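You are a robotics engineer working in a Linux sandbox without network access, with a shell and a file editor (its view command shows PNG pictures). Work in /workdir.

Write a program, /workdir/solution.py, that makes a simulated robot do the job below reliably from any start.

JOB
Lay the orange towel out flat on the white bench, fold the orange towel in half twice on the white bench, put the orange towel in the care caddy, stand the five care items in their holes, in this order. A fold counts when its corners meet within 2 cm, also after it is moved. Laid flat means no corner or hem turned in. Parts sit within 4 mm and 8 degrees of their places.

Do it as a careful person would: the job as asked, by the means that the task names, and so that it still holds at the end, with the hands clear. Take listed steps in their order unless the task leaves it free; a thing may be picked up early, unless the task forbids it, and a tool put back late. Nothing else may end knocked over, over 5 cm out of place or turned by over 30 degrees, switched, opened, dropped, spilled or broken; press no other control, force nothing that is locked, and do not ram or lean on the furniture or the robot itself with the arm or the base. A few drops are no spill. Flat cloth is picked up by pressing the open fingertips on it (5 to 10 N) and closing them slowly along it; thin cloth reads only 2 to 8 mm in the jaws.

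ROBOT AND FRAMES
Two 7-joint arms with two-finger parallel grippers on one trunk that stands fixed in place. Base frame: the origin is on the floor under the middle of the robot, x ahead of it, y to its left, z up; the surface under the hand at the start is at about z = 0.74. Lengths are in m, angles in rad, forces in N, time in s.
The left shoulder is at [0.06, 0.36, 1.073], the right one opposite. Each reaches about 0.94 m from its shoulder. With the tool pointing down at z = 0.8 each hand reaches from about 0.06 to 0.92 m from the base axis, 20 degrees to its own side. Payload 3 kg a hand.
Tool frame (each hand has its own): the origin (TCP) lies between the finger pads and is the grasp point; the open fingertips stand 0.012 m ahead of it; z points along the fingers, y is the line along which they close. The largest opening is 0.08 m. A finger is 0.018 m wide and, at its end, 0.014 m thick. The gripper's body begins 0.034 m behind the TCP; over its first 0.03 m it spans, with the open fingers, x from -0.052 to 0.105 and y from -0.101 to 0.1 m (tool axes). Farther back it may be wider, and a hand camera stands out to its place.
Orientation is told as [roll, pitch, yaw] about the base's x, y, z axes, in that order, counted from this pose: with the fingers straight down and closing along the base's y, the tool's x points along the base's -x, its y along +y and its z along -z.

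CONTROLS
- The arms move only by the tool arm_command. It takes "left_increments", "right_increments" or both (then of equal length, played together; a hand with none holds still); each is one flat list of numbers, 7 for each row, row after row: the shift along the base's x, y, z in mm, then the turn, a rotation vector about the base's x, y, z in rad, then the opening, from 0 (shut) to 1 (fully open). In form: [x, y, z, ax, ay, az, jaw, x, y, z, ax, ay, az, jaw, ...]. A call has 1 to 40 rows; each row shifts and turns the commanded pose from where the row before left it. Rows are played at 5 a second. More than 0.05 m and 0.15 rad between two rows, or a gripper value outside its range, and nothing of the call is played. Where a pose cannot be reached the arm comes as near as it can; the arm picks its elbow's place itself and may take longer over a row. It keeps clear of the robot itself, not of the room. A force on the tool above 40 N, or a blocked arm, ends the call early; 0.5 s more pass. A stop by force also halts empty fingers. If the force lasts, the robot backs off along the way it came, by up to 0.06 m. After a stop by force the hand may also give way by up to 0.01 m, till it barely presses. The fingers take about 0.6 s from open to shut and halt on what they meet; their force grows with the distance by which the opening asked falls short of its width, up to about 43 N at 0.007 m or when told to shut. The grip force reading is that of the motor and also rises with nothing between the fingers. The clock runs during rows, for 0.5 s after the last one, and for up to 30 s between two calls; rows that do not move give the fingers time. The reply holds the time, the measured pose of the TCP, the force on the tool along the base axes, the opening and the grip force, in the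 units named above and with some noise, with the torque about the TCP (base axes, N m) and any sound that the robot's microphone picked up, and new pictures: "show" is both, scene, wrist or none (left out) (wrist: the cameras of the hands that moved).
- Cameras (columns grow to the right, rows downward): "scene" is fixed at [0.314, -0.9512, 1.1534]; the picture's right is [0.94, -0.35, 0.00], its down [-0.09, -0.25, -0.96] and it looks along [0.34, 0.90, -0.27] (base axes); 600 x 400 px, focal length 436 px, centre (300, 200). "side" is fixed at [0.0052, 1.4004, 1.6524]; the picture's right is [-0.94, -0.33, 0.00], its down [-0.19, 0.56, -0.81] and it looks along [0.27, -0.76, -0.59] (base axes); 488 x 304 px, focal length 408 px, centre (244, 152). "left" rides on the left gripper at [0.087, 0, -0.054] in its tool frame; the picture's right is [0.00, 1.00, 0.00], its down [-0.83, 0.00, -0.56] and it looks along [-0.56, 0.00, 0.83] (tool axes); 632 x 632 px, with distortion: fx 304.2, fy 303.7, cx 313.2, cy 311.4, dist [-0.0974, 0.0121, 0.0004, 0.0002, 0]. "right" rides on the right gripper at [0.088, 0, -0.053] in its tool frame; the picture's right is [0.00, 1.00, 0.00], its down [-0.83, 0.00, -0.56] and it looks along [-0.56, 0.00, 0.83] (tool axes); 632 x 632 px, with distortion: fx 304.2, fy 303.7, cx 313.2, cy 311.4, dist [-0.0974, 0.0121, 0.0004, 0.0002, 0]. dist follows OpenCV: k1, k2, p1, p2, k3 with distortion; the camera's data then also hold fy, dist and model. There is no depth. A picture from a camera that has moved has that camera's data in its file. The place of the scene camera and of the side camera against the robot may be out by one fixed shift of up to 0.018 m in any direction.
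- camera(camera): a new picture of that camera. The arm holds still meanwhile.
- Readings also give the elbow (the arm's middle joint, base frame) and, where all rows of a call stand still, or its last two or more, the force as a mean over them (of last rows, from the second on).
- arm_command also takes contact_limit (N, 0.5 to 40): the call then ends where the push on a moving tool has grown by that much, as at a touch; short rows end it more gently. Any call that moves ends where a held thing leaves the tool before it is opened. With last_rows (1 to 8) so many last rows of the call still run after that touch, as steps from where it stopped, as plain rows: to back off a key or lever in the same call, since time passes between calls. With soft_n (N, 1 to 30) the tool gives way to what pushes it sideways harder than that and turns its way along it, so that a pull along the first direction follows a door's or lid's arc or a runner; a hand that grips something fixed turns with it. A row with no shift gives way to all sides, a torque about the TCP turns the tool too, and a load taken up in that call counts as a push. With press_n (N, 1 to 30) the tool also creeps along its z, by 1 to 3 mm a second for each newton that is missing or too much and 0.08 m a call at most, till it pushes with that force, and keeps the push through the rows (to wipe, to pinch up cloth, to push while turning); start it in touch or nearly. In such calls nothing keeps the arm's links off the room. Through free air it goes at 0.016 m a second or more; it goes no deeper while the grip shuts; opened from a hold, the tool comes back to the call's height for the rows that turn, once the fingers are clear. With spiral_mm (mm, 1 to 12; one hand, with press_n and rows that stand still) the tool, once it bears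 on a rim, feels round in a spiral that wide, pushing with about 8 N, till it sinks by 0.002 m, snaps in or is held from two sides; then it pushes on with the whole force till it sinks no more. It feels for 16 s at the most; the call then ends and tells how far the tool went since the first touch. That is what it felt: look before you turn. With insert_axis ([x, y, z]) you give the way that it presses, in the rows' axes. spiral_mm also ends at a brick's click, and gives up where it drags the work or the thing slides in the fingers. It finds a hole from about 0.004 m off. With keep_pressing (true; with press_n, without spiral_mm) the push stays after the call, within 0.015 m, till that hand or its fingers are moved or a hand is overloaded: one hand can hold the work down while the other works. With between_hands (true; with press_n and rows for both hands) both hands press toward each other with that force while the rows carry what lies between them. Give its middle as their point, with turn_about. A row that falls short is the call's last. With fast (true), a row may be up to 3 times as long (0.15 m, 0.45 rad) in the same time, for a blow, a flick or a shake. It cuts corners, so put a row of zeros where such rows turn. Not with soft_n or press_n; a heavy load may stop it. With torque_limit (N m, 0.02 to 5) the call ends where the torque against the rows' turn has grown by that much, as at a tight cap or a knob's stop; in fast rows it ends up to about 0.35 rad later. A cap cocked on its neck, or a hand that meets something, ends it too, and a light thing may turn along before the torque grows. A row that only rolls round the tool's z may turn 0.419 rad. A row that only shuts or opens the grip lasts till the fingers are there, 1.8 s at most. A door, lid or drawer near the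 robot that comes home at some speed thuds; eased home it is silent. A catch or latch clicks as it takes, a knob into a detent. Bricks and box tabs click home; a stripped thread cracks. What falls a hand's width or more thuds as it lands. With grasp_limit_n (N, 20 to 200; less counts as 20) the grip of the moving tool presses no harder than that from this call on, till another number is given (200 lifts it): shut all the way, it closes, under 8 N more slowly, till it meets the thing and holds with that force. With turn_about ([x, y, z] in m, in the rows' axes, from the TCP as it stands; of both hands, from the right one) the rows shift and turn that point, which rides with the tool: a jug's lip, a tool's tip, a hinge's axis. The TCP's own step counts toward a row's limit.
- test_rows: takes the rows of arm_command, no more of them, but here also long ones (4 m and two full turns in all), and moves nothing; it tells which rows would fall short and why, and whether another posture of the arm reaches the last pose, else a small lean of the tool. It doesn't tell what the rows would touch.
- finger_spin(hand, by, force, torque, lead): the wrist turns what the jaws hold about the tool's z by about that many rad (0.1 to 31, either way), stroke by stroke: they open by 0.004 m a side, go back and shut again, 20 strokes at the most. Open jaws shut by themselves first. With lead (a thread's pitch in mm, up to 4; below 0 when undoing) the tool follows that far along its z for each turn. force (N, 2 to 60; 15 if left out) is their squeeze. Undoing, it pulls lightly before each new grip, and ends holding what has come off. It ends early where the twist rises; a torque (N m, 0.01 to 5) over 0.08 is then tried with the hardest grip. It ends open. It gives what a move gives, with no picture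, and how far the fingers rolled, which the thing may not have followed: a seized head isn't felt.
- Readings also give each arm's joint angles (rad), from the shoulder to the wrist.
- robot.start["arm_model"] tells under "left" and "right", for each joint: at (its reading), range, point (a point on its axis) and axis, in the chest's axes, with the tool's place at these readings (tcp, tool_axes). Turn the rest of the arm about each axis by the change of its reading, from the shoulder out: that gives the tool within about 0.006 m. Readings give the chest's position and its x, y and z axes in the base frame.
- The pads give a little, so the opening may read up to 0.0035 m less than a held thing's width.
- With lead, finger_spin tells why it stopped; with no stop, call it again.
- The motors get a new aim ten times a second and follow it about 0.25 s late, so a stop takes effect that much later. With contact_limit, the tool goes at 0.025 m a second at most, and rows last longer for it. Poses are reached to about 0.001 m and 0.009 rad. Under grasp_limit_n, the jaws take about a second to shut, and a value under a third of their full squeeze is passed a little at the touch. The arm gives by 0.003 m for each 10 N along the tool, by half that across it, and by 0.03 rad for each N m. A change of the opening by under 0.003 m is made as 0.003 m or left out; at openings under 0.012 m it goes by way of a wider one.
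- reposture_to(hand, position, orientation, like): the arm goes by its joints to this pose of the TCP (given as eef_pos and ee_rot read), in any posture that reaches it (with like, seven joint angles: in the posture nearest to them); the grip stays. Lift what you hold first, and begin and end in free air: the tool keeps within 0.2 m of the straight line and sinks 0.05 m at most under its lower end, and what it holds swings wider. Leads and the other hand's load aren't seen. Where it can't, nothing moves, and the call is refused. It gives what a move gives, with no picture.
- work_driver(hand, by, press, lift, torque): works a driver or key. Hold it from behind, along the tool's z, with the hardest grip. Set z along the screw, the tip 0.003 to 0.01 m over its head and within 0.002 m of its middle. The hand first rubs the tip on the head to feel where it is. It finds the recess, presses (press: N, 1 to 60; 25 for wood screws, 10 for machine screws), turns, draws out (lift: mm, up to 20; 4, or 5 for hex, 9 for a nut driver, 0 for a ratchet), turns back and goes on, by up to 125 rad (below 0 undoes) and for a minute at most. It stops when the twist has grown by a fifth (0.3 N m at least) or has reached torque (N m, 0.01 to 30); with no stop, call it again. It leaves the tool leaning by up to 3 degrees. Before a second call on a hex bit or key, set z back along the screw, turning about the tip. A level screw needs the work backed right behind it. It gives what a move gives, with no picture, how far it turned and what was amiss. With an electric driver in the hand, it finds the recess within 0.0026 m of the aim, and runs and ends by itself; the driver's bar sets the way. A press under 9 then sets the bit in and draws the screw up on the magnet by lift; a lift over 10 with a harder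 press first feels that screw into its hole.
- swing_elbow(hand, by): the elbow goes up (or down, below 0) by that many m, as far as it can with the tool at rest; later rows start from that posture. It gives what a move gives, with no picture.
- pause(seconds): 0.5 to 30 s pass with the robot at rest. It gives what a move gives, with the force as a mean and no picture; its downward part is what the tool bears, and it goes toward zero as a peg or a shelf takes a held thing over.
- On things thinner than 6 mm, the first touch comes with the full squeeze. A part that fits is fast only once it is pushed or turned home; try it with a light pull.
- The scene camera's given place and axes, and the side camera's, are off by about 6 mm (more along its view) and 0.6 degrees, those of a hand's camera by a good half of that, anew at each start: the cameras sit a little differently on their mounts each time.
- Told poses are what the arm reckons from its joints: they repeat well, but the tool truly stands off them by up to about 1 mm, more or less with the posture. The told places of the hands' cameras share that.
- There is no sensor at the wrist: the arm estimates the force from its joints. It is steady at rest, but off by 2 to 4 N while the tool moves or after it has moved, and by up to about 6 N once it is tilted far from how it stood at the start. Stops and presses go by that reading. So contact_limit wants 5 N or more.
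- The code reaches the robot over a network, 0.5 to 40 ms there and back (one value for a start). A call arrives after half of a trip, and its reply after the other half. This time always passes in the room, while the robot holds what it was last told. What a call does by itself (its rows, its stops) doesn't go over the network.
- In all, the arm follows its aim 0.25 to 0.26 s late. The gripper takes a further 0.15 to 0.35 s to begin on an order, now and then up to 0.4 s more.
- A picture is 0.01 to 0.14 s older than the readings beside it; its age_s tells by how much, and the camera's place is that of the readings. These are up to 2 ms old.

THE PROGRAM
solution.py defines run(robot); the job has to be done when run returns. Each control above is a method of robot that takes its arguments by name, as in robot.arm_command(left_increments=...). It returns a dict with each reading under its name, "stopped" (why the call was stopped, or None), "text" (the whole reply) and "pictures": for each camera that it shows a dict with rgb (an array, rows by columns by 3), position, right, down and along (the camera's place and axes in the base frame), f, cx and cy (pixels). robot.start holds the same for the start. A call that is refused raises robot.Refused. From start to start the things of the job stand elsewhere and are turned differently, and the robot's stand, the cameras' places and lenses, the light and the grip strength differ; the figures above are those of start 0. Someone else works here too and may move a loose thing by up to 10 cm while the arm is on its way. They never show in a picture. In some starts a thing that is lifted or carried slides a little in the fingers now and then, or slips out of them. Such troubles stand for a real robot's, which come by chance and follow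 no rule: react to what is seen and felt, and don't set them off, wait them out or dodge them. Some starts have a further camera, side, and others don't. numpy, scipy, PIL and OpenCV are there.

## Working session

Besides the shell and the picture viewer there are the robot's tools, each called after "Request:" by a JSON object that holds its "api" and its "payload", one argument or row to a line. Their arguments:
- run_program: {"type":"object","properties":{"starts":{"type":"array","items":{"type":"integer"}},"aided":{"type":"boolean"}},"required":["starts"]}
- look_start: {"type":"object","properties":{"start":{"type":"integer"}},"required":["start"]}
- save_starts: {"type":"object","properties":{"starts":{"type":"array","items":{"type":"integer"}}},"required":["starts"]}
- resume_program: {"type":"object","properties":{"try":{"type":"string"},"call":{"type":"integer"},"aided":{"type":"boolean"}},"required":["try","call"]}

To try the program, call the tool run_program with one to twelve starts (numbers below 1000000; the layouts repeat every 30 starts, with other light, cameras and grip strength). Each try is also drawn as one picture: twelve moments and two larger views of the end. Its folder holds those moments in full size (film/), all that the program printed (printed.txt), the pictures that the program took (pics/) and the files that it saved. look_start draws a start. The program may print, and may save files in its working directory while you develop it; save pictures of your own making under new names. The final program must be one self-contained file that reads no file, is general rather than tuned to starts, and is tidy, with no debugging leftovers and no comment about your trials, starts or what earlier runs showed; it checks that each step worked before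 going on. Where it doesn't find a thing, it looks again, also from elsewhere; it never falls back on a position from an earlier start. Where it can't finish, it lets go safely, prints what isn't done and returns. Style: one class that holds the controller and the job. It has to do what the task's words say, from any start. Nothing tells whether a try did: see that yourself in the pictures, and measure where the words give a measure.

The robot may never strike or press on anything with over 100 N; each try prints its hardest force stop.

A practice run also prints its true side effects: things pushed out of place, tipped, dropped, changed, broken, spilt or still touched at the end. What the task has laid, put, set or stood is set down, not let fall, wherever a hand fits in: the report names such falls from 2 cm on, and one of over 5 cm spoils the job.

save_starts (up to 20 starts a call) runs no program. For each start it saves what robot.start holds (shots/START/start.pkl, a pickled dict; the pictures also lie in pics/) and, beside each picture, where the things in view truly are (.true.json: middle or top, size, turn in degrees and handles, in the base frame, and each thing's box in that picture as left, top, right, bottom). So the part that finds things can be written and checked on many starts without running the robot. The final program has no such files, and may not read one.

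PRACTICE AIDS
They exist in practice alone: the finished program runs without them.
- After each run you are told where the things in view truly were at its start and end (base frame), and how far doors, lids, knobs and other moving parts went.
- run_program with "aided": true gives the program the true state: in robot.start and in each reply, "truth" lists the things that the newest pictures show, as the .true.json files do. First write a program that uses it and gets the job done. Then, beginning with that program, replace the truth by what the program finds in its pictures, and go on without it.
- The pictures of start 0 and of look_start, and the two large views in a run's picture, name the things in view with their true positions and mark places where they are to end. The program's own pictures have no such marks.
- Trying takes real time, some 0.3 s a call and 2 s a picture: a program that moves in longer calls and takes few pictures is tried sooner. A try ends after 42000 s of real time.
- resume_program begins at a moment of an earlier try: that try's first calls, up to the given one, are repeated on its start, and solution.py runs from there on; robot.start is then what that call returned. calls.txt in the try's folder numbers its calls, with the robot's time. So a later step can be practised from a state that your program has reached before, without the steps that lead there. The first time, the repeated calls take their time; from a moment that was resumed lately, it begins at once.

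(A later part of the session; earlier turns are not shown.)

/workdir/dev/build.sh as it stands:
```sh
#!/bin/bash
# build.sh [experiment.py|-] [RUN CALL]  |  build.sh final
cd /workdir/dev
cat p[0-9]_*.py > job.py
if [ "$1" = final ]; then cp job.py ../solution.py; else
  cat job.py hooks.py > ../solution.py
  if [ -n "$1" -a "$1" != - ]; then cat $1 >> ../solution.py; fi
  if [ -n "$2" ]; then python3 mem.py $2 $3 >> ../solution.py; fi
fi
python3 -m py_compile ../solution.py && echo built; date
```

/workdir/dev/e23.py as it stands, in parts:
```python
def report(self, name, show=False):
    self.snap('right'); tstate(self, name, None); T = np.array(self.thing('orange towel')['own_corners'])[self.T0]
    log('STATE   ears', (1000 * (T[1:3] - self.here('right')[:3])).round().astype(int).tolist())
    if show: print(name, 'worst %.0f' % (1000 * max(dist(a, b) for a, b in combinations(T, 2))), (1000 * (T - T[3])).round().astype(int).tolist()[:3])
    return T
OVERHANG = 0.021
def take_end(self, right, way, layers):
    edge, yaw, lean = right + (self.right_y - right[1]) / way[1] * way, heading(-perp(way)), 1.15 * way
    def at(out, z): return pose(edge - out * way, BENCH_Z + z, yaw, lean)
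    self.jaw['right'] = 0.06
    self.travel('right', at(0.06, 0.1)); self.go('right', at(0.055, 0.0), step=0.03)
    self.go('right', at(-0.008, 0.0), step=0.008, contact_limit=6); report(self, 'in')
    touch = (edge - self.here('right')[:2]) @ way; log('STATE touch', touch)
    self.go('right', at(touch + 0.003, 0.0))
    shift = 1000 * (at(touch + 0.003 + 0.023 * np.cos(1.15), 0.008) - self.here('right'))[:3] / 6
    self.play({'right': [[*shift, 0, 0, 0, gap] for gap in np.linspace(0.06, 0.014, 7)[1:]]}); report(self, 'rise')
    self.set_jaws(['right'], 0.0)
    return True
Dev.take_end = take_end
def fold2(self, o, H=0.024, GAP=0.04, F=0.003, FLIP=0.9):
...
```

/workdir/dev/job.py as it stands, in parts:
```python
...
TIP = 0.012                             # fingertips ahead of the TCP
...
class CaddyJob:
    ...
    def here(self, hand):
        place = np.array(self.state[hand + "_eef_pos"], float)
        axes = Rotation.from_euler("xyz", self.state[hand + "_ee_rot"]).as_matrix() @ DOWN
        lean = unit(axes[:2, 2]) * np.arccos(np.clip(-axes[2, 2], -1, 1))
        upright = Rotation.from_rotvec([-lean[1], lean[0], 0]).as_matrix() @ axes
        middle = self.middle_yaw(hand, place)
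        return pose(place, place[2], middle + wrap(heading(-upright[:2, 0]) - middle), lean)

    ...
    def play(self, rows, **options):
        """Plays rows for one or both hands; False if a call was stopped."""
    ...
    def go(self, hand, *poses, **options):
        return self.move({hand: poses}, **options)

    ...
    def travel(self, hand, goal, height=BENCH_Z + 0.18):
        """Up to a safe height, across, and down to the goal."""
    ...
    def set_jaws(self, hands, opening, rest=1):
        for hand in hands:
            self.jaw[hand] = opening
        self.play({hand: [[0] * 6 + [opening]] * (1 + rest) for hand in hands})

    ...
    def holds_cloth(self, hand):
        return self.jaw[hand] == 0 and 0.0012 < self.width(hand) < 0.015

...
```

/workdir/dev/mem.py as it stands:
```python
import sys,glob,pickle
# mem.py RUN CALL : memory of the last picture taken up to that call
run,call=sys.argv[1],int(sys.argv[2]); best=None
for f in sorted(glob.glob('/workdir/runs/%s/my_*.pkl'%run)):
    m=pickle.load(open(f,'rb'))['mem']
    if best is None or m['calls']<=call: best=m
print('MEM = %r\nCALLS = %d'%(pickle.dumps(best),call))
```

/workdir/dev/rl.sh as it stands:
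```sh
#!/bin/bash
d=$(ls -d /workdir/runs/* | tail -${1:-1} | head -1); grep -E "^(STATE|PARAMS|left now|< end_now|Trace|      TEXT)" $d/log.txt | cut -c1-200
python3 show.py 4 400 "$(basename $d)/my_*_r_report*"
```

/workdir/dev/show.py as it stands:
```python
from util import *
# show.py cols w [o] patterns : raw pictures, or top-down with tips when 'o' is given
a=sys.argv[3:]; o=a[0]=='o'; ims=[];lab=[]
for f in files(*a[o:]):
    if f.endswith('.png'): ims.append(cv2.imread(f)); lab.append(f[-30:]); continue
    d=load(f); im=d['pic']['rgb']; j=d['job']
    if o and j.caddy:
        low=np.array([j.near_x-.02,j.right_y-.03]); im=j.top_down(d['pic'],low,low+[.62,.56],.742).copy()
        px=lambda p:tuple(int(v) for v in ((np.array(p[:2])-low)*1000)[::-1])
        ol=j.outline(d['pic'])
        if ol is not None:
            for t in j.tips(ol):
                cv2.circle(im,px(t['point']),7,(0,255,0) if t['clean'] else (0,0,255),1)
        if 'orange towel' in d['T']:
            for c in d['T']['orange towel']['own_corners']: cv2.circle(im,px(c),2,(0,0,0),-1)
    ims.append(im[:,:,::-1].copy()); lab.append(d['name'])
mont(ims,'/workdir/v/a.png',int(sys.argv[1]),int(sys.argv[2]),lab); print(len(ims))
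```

View /workdir/v/a.png

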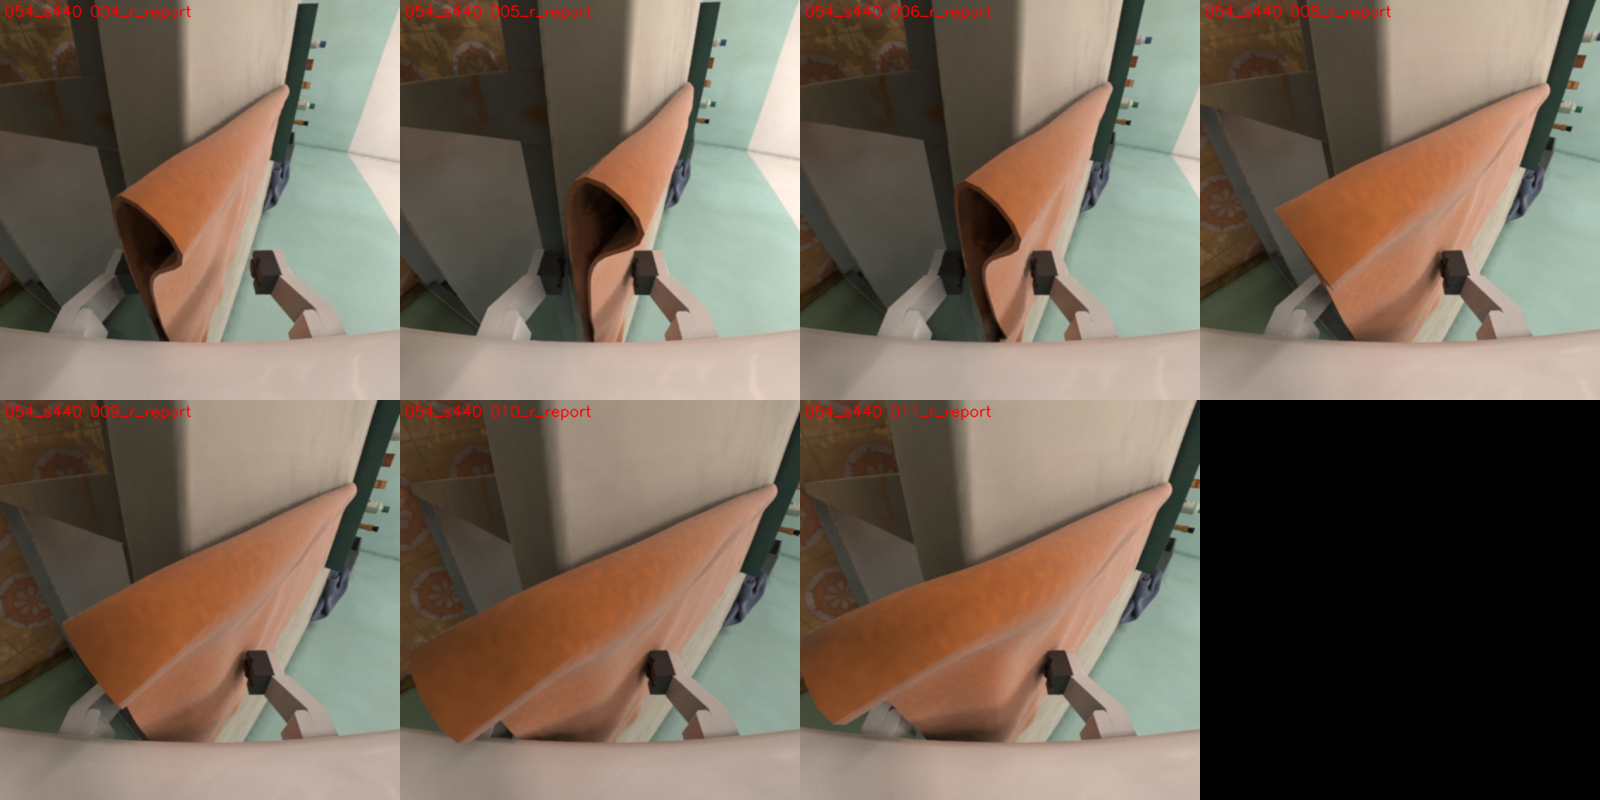

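```bash
cd /workdir/dev; python3 - <<'EOF'
s=open('e23.py').read()
a=s.index("    self.jaw['right'] = 0.06"); b=s.index("Dev.take_end")
s=s[:a]+"""    def out(gap): return 0.004 + TIP * np.sin(1.15) - gap / 2 * np.cos(1.15)
    self.jaw['right'] = 0.044
    self.travel('right', at(0.06, 0.1)); self.go('right', at(0.04, 0.005), step=0.03)
    if not self.go('right', at(out(0.044), 0.005), step=0.008, contact_limit=8): return False
    report(self, 'in')
    shift = 1000 * (at(out(0.012), 0.007) - self.here('right'))[:3] / 5
    if not self.play({'right': [[*shift, 0, 0, 0, gap] for gap in np.linspace(0.044, 0.012, 6)[1:]]}): return False
    self.set_jaws(['right'], 0.0); report(self, 'shut')
    return self.holds_cloth('right')
"""+s[b:]
s=s.replace("OVERHANG = 0.021","OVERHANG = 0.022")
open('e23.py','w').write(s)
EOF
./build.sh e23.py 046_start440 152
```

```text
built
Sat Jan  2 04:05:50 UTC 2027
```

Request:
{"api": "resume_program", "payload": {
  "try": "046_start440",
  "call": 152,
  "aided": true
}}

```text
start 440: the program ran to its end; ended at 365 s after 31 calls; force stops 0; side effects: none; picture: runs/055_start440/film.png
truly, at the start (base frame, m): orange towel middle [0.641, -0.362, 0.764], its own corners [[0.681, -0.466, 0.746], [0.619, -0.394, 0.741], [0.705, -0.286, 0.763], [0.61, -0.406, 0.741]], 19% lying open; white bench top [0.74, 0.029, 0.74], turned 90.0 degrees; care caddy top [0.515, 0.004, 0.744], turned 90.0 degrees; green solution bottle middle [0.592, 0.199, 0.794], turned -90.0 degrees; mini whitener bottle middle [0.406, 0.199, 0.788], turned -90.0 degrees; round dauber brush middle [0.652, 0.199, 0.79], turned -90.0 degrees; suede eraser middle [0.528, 0.199, 0.779], turned -90.0 degrees; cedar block middle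 [0.466, 0.199, 0.775], turned -90.0 degrees; stock board middle [0.53, 0.199, 0.744], turned -90.0 degrees; care caddy middle [0.545, 0.004, 0.758], turned -90.0 degrees; folded grey shorts middle [0.536, 0.429, 0.764], turned -89.0 degrees; folded black shorts middle [0.528, 0.426, 0.748], turned -91.0 degrees
truly, at the end (base frame, m): orange towel middle [0.605, -0.277, 0.746], its own corners [[0.665, -0.184, 0.744], [0.676, -0.187, 0.743], [0.676, -0.175, 0.741], [0.67, -0.186, 0.743]], 26% lying open; white bench top [0.74, 0.029, 0.74], turned 90.0 degrees; care caddy top [0.515, 0.004, 0.744], turned 90.0 degrees; green solution bottle middle [0.592, 0.199, 0.794], turned -90.0 degrees; mini whitener bottle middle [0.406, 0.199, 0.788], turned -90.0 degrees; round dauber brush middle [0.652, 0.199, 0.79], turned -90.0 degrees; suede eraser middle [0.528, 0.199, 0.779], turned -90.0 degrees; cedar block middle [0.466, 0.199, 0.775], turned -90.0 degrees; care caddy middle [0.545, 0.004, 0.758], turned -90.0 degrees; folded grey shorts middle [0.536, 0.429, 0.764], turned -89.0 degrees; stock board middle [0.53, 0.199, 0.744], turned -90.0 degrees; folded black shorts middle [0.528, 0.426, 0.748], turned -91.0 degrees
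fold2 worst 15 [[-6, -11, 2], [-11, -9, 3], [0, -12, 2]]
```

```bash
cd /workdir/dev; ./rl.sh | cut -d'|' -f1
```

```text
STATE fold1 L [ -7 -10   3]=13 R [-9  1 -2]=9 in [  12 -382    4]=382 out [  14 -393    9]=393 z [3 7 9 0] w 14.2 79.7 
PARAMS 0.024 0.04 0.003
< end_now [ 0.613 -0.523]
STATE in L [ -7 -10   3]=13 R [-9  1 -3]=10 in [  12 -385    2]=385 out [  14 -396    8]=396 z [3 5 8 0] w 14.2 43.9 
STATE   ears [[66, -13, 2], [75, -14, 5]]
STATE shut L [ -7 -10   3]=13 R [-9  1 -2]=9 in [  12 -385    5]=385 out [  14 -396   10]=396 z [ 3  8 10  0] w 14.2 2.9 
STATE   ears [[65, -7, 0], [74, -8, 2]]
STATE top L [ -7 -10   3]=13 R [-3  0 10]=10 in [ -15 -161  145]=217 out [ -19 -171  138]=221 z [  3 148 138   0] w 14.2 2.7 
STATE   ears [[47, 37, 0], [50, 37, -10]]
< end_now [ 0.6   -0.183]
STATE flipped L [ -7 -10   3]=13 R [-3  3  5]=7 in [-41 -69  87]=118 out [-45 -82  85]=126 z [ 3 90 85  0] w 14.2 2.7 
STATE   ears [[23, 34, -29], [26, 31, -34]]
STATE low L [ -7 -10   3]=13 R [-5 -2  4]=7 in [ -4 -16  40]=43 out [ -6 -24  39]=46 z [ 3 43 39  0] w 14.2 2.7 
STATE   ears [[63, 19, -1], [68, 21, -5]]
STATE carried L [ -7 -11   3]=13 R [-7 -2  4]=8 in [-7 -7 23]=25 out [ -7 -16  22]=28 z [ 3 26 22  0] w 14.2 2.7 
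STATE   ears [[61, 24, 3], [68, 26, -1]]
STATE fold2 L [ -6 -11   2]=13 R [-11   3   1]=11 in [-5  2  1]=5 out [  0 -12   2]=12 z [2 3 2 0] w 14.2 39.8 
STATE   ears [[64, 32, -110], [75, 29, -111]]
7
```

View /workdir/v/a.png

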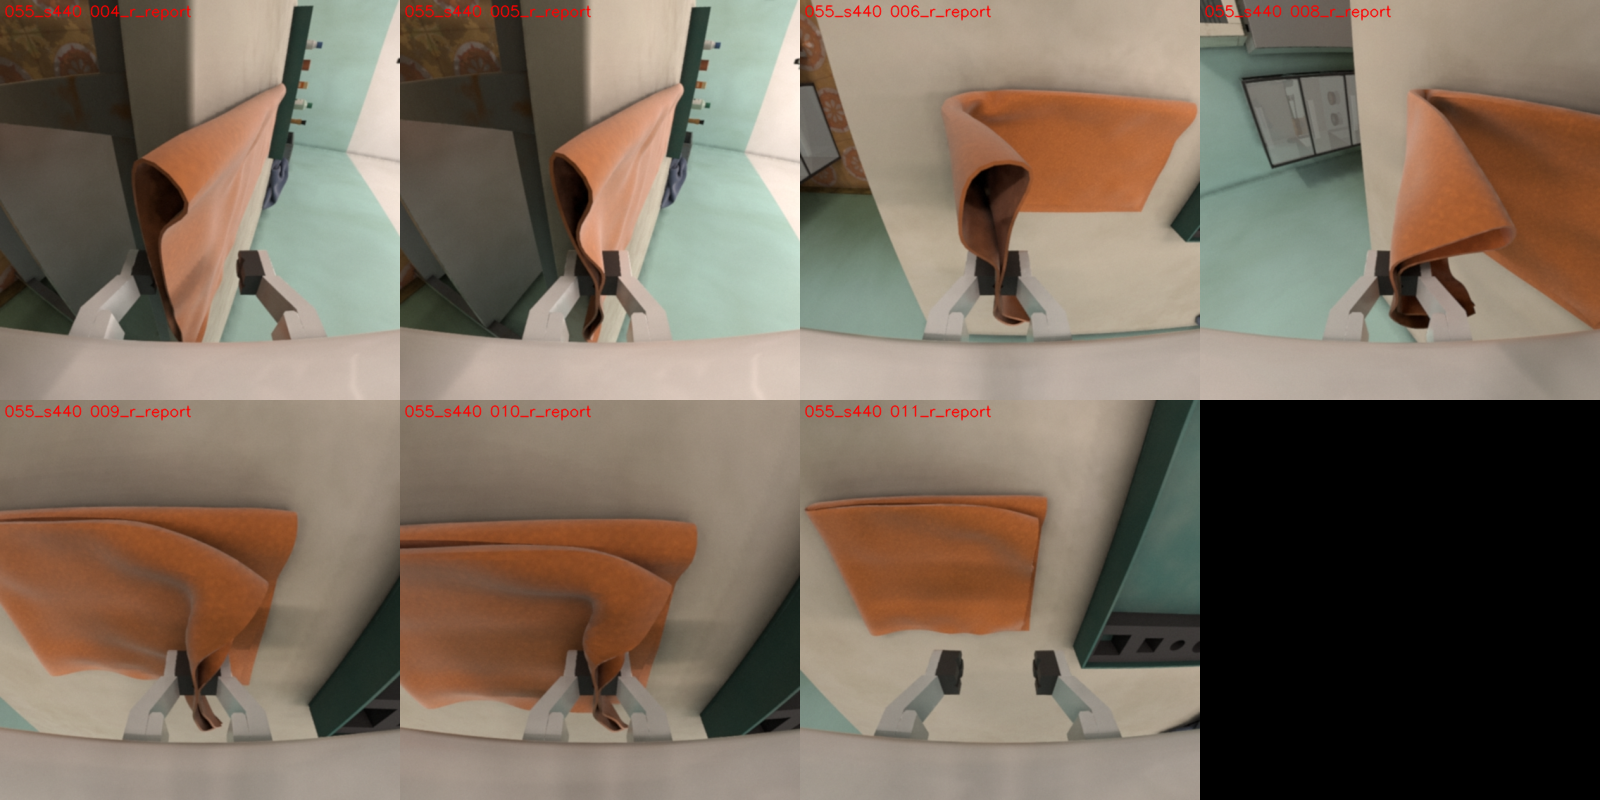

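```bash
cd /workdir/dev; wc -l p*.py hooks.py e22.py e23.py; cat p0_head.py; cat p3_fold.py
```

```text
  113 p0_head.py
  282 p1_motion.py
  469 p2_towel.py
  143 p3_fold.py
  302 p5_items.py
    7 p9_tail.py
   11 pin.py
   85 hooks.py
   51 e22.py
   42 e23.py
 1505 total
"""Lay the orange towel flat, fold it twice, put it in the care caddy, and stand the care items in their holes."""
from collections import namedtuple
from contextlib import suppress
from itertools import combinations, permutations, product

import cv2
import numpy as np
from scipy.ndimage import gaussian_filter1d
from scipy.spatial.transform import Rotation

HANDS = ("left", "right")
OTHER = {"left": "right", "right": "left"}
SIDE = {"left": 1.0, "right": -1.0}
DOWN = np.diag([-1.0, 1.0, -1.0])       # tool axes with the fingers straight down
OPEN = 0.08                             # widest opening of the jaws
TIP = 0.012                             # fingertips ahead of the TCP
GIVE = 0.0003                           # how far the arm gives along the tool for each newton
BENCH_Z, BOARD_Z = 0.74, 0.748
CAMERA = np.array([0.087, 0.0, -0.054])  # a hand camera's place in its tool's axes
PIXEL = 0.001                           # cell of the top-down maps

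TOWEL_LONG, TOWEL_SHORT = 0.392, 0.288
LAYER = 0.0015                          # thickness of the cloth
OVERHANG = 0.032                        # a folded end juts this far over the bench's edge to be taken by its faces
FROM_CORNER, FROM_HEM = 0.017, 0.004    # a corner is pinched this far along its hem and this far inside it
FLAP = 0.018                            # so much of the cloth then stands between the fingers
PINCH_GAP = 0.036                       # opening of the jaws as they come down on cloth
HEM_SPAN, DIAGONAL_SPAN = 0.355, 0.438  # from hand to hand, with a long hem or a diagonal stretched between them
ELBOW_ROOM = 0.39                       # nearer to its shoulder than this, an arm is too folded to press gently

CADDY_SIZE = (0.316, 0.236)
CADDY_HEIGHT = 0.036
FLOOR_Z, RACK_Z = 0.744, 0.77           # the caddy's floor and the top of its rack
RACK_ALONG = (0.0958, 0.155)            # near and far side of the rack, from the caddy's middle
HOLE_ALONG = 0.1253

# parts: (from, to, width) up from the foot; grip: TCP under the top; hole: its place across the caddy and its width;
# mark: height of the telltale patch; low, high: that patch's log(red / green), log(blue / green) and log(brightness)
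Item = namedtuple("Item", "name square parts grip hole mark low high")
ITEMS = (
    Item("green solution bottle", False, ((0, 0.062, 0.036), (0.075, 0.092, 0.0185)), 0.005, (0.0875, 0.0374),
         0.085, (-1.3, -0.3, -1.4), (-0.36, -0.03, 0.4)),
    Item("mini whitener bottle", False, ((0, 0.054, 0.027), (0.064, 0.08, 0.018)), 0.004, (0.039, 0.0284),
         0.073, (-0.8, 0.26, -0.8), (-0.19, 0.75, 0.6)),
    Item("cedar block", True, ((0, 0.055, 0.032),), 0.006, (-0.087, 0.0336),
         0.054, (0.25, -0.24, -0.45), (0.62, -0.03, 0.4)),
    Item("suede eraser", True, ((0.012, 0.05, 0.023), (0, 0.062, 0.022)), 0.008, (-0.039, 0.0244),
         0.06, (0.015, -0.2, -0.2), (0.11, -0.095, 0.7)),
    Item("round dauber brush", False, ((0, 0.052, 0.0165), (0.058, 0.068, 0.021), (0.068, 0.085, 0.017)), 0.014,
         (0.0, 0.0186), 0.079, (-0.2, -0.3, -5.0), (0.3, 0.3, -0.9)),
)
BRUSH = ITEMS[-1]


def unit(v):
    v = np.asarray(v, float)
    return v / max(np.linalg.norm(v), 1e-9)


def dist(a, b):
    return float(np.linalg.norm(np.asarray(a) - np.asarray(b)))


def cross(a, b):
    return a[..., 0] * b[..., 1] - a[..., 1] * b[..., 0]


def perp(v):
    return np.array([-v[1], v[0]])


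def heading(v):
    return float(np.arctan2(v[1], v[0]))


def toward(angle):
    return np.array([np.cos(angle), np.sin(angle)])


def wrap(angle, period=2 * np.pi):
    return (angle + period / 2) % period - period / 2


def pose(xy, z, yaw=0.0, lean=(0.0, 0.0)):
    """A tool pose: place, the way the fingers lean (a level vector, its length in rad) and yaw."""
    return np.array([xy[0], xy[1], z, lean[0], lean[1], yaw], float)


def tilted(xy, z, yaw, tilt):
    """A pose turned about the line that the jaws close on; a positive tilt lowers the camera."""
    return pose(xy, z, yaw, tilt * toward(yaw))


def axes_of(p):
    return (Rotation.from_rotvec([p[4], -p[3], 0]) * Rotation.from_rotvec([0, 0, p[5]])).as_matrix() @ DOWN


class Unfinished(Exception):
    """A step of the job could not be done."""


class CaddyJob:
    def __init__(self, robot):
        self.robot = robot
        self.state = dict(robot.start)
        self.jaw = {h: min(self.width(h), OPEN) for h in HANDS}
        self.shoulder = {h: np.add(self.state["chest position"], robot.start["arm_model"][h]["point"][1])
                         for h in HANDS}
        self.mount = {h: np.zeros(3) for h in HANDS}    # true less told place of a hand camera, in its own axes
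        self.twist = {h: 0.0 for h in HANDS}            # yaw of a hand less the heading of the hem that it holds
        self.near_x = self.right_y = None               # edges of the bench
        self.caddy = None

    # ------------------------------------------------------------------ folding and stowing

    def fold_path(self, start, goal, marks):
        """Carries the hands to fractions of the way from start to goal, at heights over the bench."""
        self.move({h: [self.aloft(h, start[h][:2] + part * (goal[h][:2] - start[h][:2]), BENCH_Z + TIP + z,
                                  start[h][5] + part * (goal[h][2] - start[h][5])) for part, z in marks] for h in goal},
                  step=0.02, rest=1)
        return all(self.holds_cloth(h) for h in goal)

    def drop_hem(self, hands):
        self.let_go(hands)

    def corner_now(self, hand, corner):
        """A corner on the bench by a picture from where the hand stands."""
        outline = self.outline(self.snap(hand), corner["apex"], 0.11)
        if outline is not None:
            near = np.flatnonzero(np.linalg.norm(outline - corner["apex"], axis=1) < 0.055)
            if len(near):
                seen = self.tip_at(outline, near[np.argmin(outline[near] @ corner["inward"])], slice(20, 55))
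                if abs(seen["angle"] - 90) < 15 and dist(seen["apex"], corner["apex"]) < 0.05:
                    return seen
        return corner

    def fold_lengthwise(self, outline):
        """Both hands carry the near hem over to the far one, which they keep in sight."""
        near, far = self.near_hem(outline), dict(zip(HANDS, self.corners(outline)[:1:-1]))
        grips = {h: self.grip_at(h, near[h], near[OTHER[h]]["point"]) for h in HANDS}
        if not self.take(near):
            return False
        start = {h: self.here(h) for h in HANDS}
        for leg, marks in enumerate((((0.17, 0.06), (0.5, 0.11)), ((0.8, 0.07), (0.88, 0.05)), ((1.0, self.H1),))):
            far = {h: self.corner_now(h, far[h]) for h in HANDS} if leg else far
            along = unit(far["left"]["apex"] - far["right"]["apex"])
            goal = {h: np.r_[far[h]["apex"] + (grips[h][0] - near[h]["point"]) @ along * along + self.F1 * perp(along),
                             start[h][5] + wrap(heading(along) - start[h][5], np.pi)] for h in HANDS}
            if not self.fold_path(start, goal, marks):
                return False
        self.drop_hem(HANDS)
        return True

    @staticmethod
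    def ends_of(outline):
        """The middles of the folded towel's right and left end, and its widths there."""
        along = perp(toward(wrap(np.radians(cv2.minAreaRect((outline / PIXEL).astype(np.float32))[2]), np.pi / 2)))
        u, v = outline @ along, outline @ perp(along)
        middles, widths = [], []
        for depth in (u - u.min(), u.max() - u):
            sides = v[np.abs(depth - min(0.035, depth.max() / 2)) < 0.01]
            middle = (sides.max() + sides.min()) / 2
            end = u[(depth < depth.max() / 2) & (np.abs(v - middle) < 0.35 * np.ptp(sides))]
            middles.append((np.median(end) if len(end) else u[np.argmin(depth)]) * along + middle * perp(along))
            widths.append(np.ptp(sides))
        return *middles, widths

    def end_now(self, picture, middle, way):
        """The middle of an end of the folded towel, moved along the towel to where a close picture shows it."""
        outline = self.outline(picture, middle, 0.08)
        if outline is not None:
            u, v = (outline - middle) @ way, cross(way, outline - middle)
            seen = u[(np.abs(u) < 0.035) & (np.abs(v) < 0.05)]
            if len(seen) > 40:
                return middle + np.median(seen) * way
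        return middle

    def slide_to_edge(self, outline, layers):
        """Slides the folded towel until its right end juts over the bench's edge; the middles of its ends, or None."""
        right, left, _ = self.ends_of(outline)
        length = dist(self.end_now(self.look_down("right", right, 0.2), right, unit(left - right)), left)
        for _ in range(4):
            way = unit(left - right)
            right, yaw = left - length * way, heading(-perp(way))
            pull = (right[1] - self.right_y + OVERHANG) / way[1]
            if abs(pull) < 0.005:
                return right, left
            spot = right + (0.065 - min(pull, 0)) * way
            self.jaw["right"] = PINCH_GAP
            self.travel("right", pose(spot, BENCH_Z + 0.07, yaw), BENCH_Z + 0.1)
            if self.go("right", pose(spot, BENCH_Z + TIP + 0.012 + LAYER * layers, yaw), step=0.02, rest=1):
                self.press(["right"], layers)
                self.go("right", self.here("right") - np.r_[(pull + 0.003 * np.sign(pull)) * way, 0, 0, 0, 0], step=0.008)
            self.go("right", self.raised("right", 0.06), step=0.02)
            right, left, _ = self.ends_of(self.look_at_towel())
        return None

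    def take_end(self, right, way, layers):
        """Takes the end that juts over the edge by its faces: the lower finger comes up under it along the bench's side."""
        edge, yaw, lean = right + (self.right_y - right[1]) / way[1] * way, heading(-perp(way)), 1.1 * way

        def at(out, z):
            return pose(edge - out * way, BENCH_Z + z, yaw, lean)

        self.jaw["right"] = OPEN
        self.travel("right", at(0.06, 0.1))
        if self.go("right", at(0.055, -0.003), step=0.03) and self.go("right", at(0.001, -0.003), step=0.01, contact_limit=10):
            shift = 1000 * (at(0.018, 0.008) - self.here("right"))[:3] / 6
            self.play({"right": [[*shift, 0, 0, 0, gap] for gap in np.linspace(OPEN, 0.014, 7)[1:]]})
            self.set_jaws(["right"], 0.0)
        if self.holds_cloth("right") and self.width("right") > 0.0014 + 0.0004 * layers:
            return True
        self.set_jaws(["right"], 0.05)
        self.go("right", at(0.07, 0.008), at(0.07, 0.15), step=0.03)
        return False

    def fold_across(self, outline):
        """The right hand carries the right end of the strip over to the left one."""
        ends = self.slide_to_edge(outline, 2)
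        if ends is None:
            return False
        (right, left), way = ends, unit(ends[1] - ends[0])
        if not self.take_end(right, way, 2):
            return False
        at = self.here("right")
        flap = (at[:2] - right) @ way + TIP + self.F2
        self.go("right", pose(at[:2] + 0.025 * way, BENCH_Z + 0.06, at[5], 0.6 * way), step=0.015)
        for leg, marks in enumerate((((0.2, 0.09), (0.5, 0.15), (0.8, 0.09), (0.88, 0.06)), ((1.0, self.H2),))):
            left = self.end_now(self.snap("right"), left, way) if leg else left
            if not self.fold_path({"right": at}, {"right": np.r_[left - flap * way, at[5]]}, marks):
                return False
        self.drop_hem(["right"])
        return True

    def stow(self, outline):
        """Lifts the packet by its fold, trails it over the rack and lays it in the caddy's compartment."""
        self.look_for_caddy()
        self.park("left", far=True)
        ends = self.slide_to_edge(outline, 4)
        if ends is None:
            return False
        way, along = unit(ends[1] - ends[0]), self.caddy["along"]
        if not self.take_end(ends[0], way, 4):
            return False
        at = self.here("right")
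        self.go("right", *(pose(at[:2] + shift * way, BENCH_Z + z, at[5], lean * way)
                           for shift, z, lean in ((0.0, 0.06, 0.7), (0.04, 0.16, 0.2), (0.12, 0.26, 0.0))), step=0.02)
        for marks, step in ((((0.19, 0.26), (0.19, 0.205)), 0.025),
                            (((0.08, 0.18), (0.0, 0.12), (-0.075, 0.07), (-0.102, 0.055), (-0.1, 0.016 + self.H3)), 0.015)):
            if not self.holds_cloth("right"):
                return False
            self.go("right", *(self.aloft("right", self.caddy_point(s, 0), BENCH_Z + z, heading(perp(along)))
                               for s, z in marks), step=step, rest=3)
        self.drop_hem(["right"])
        return True
```

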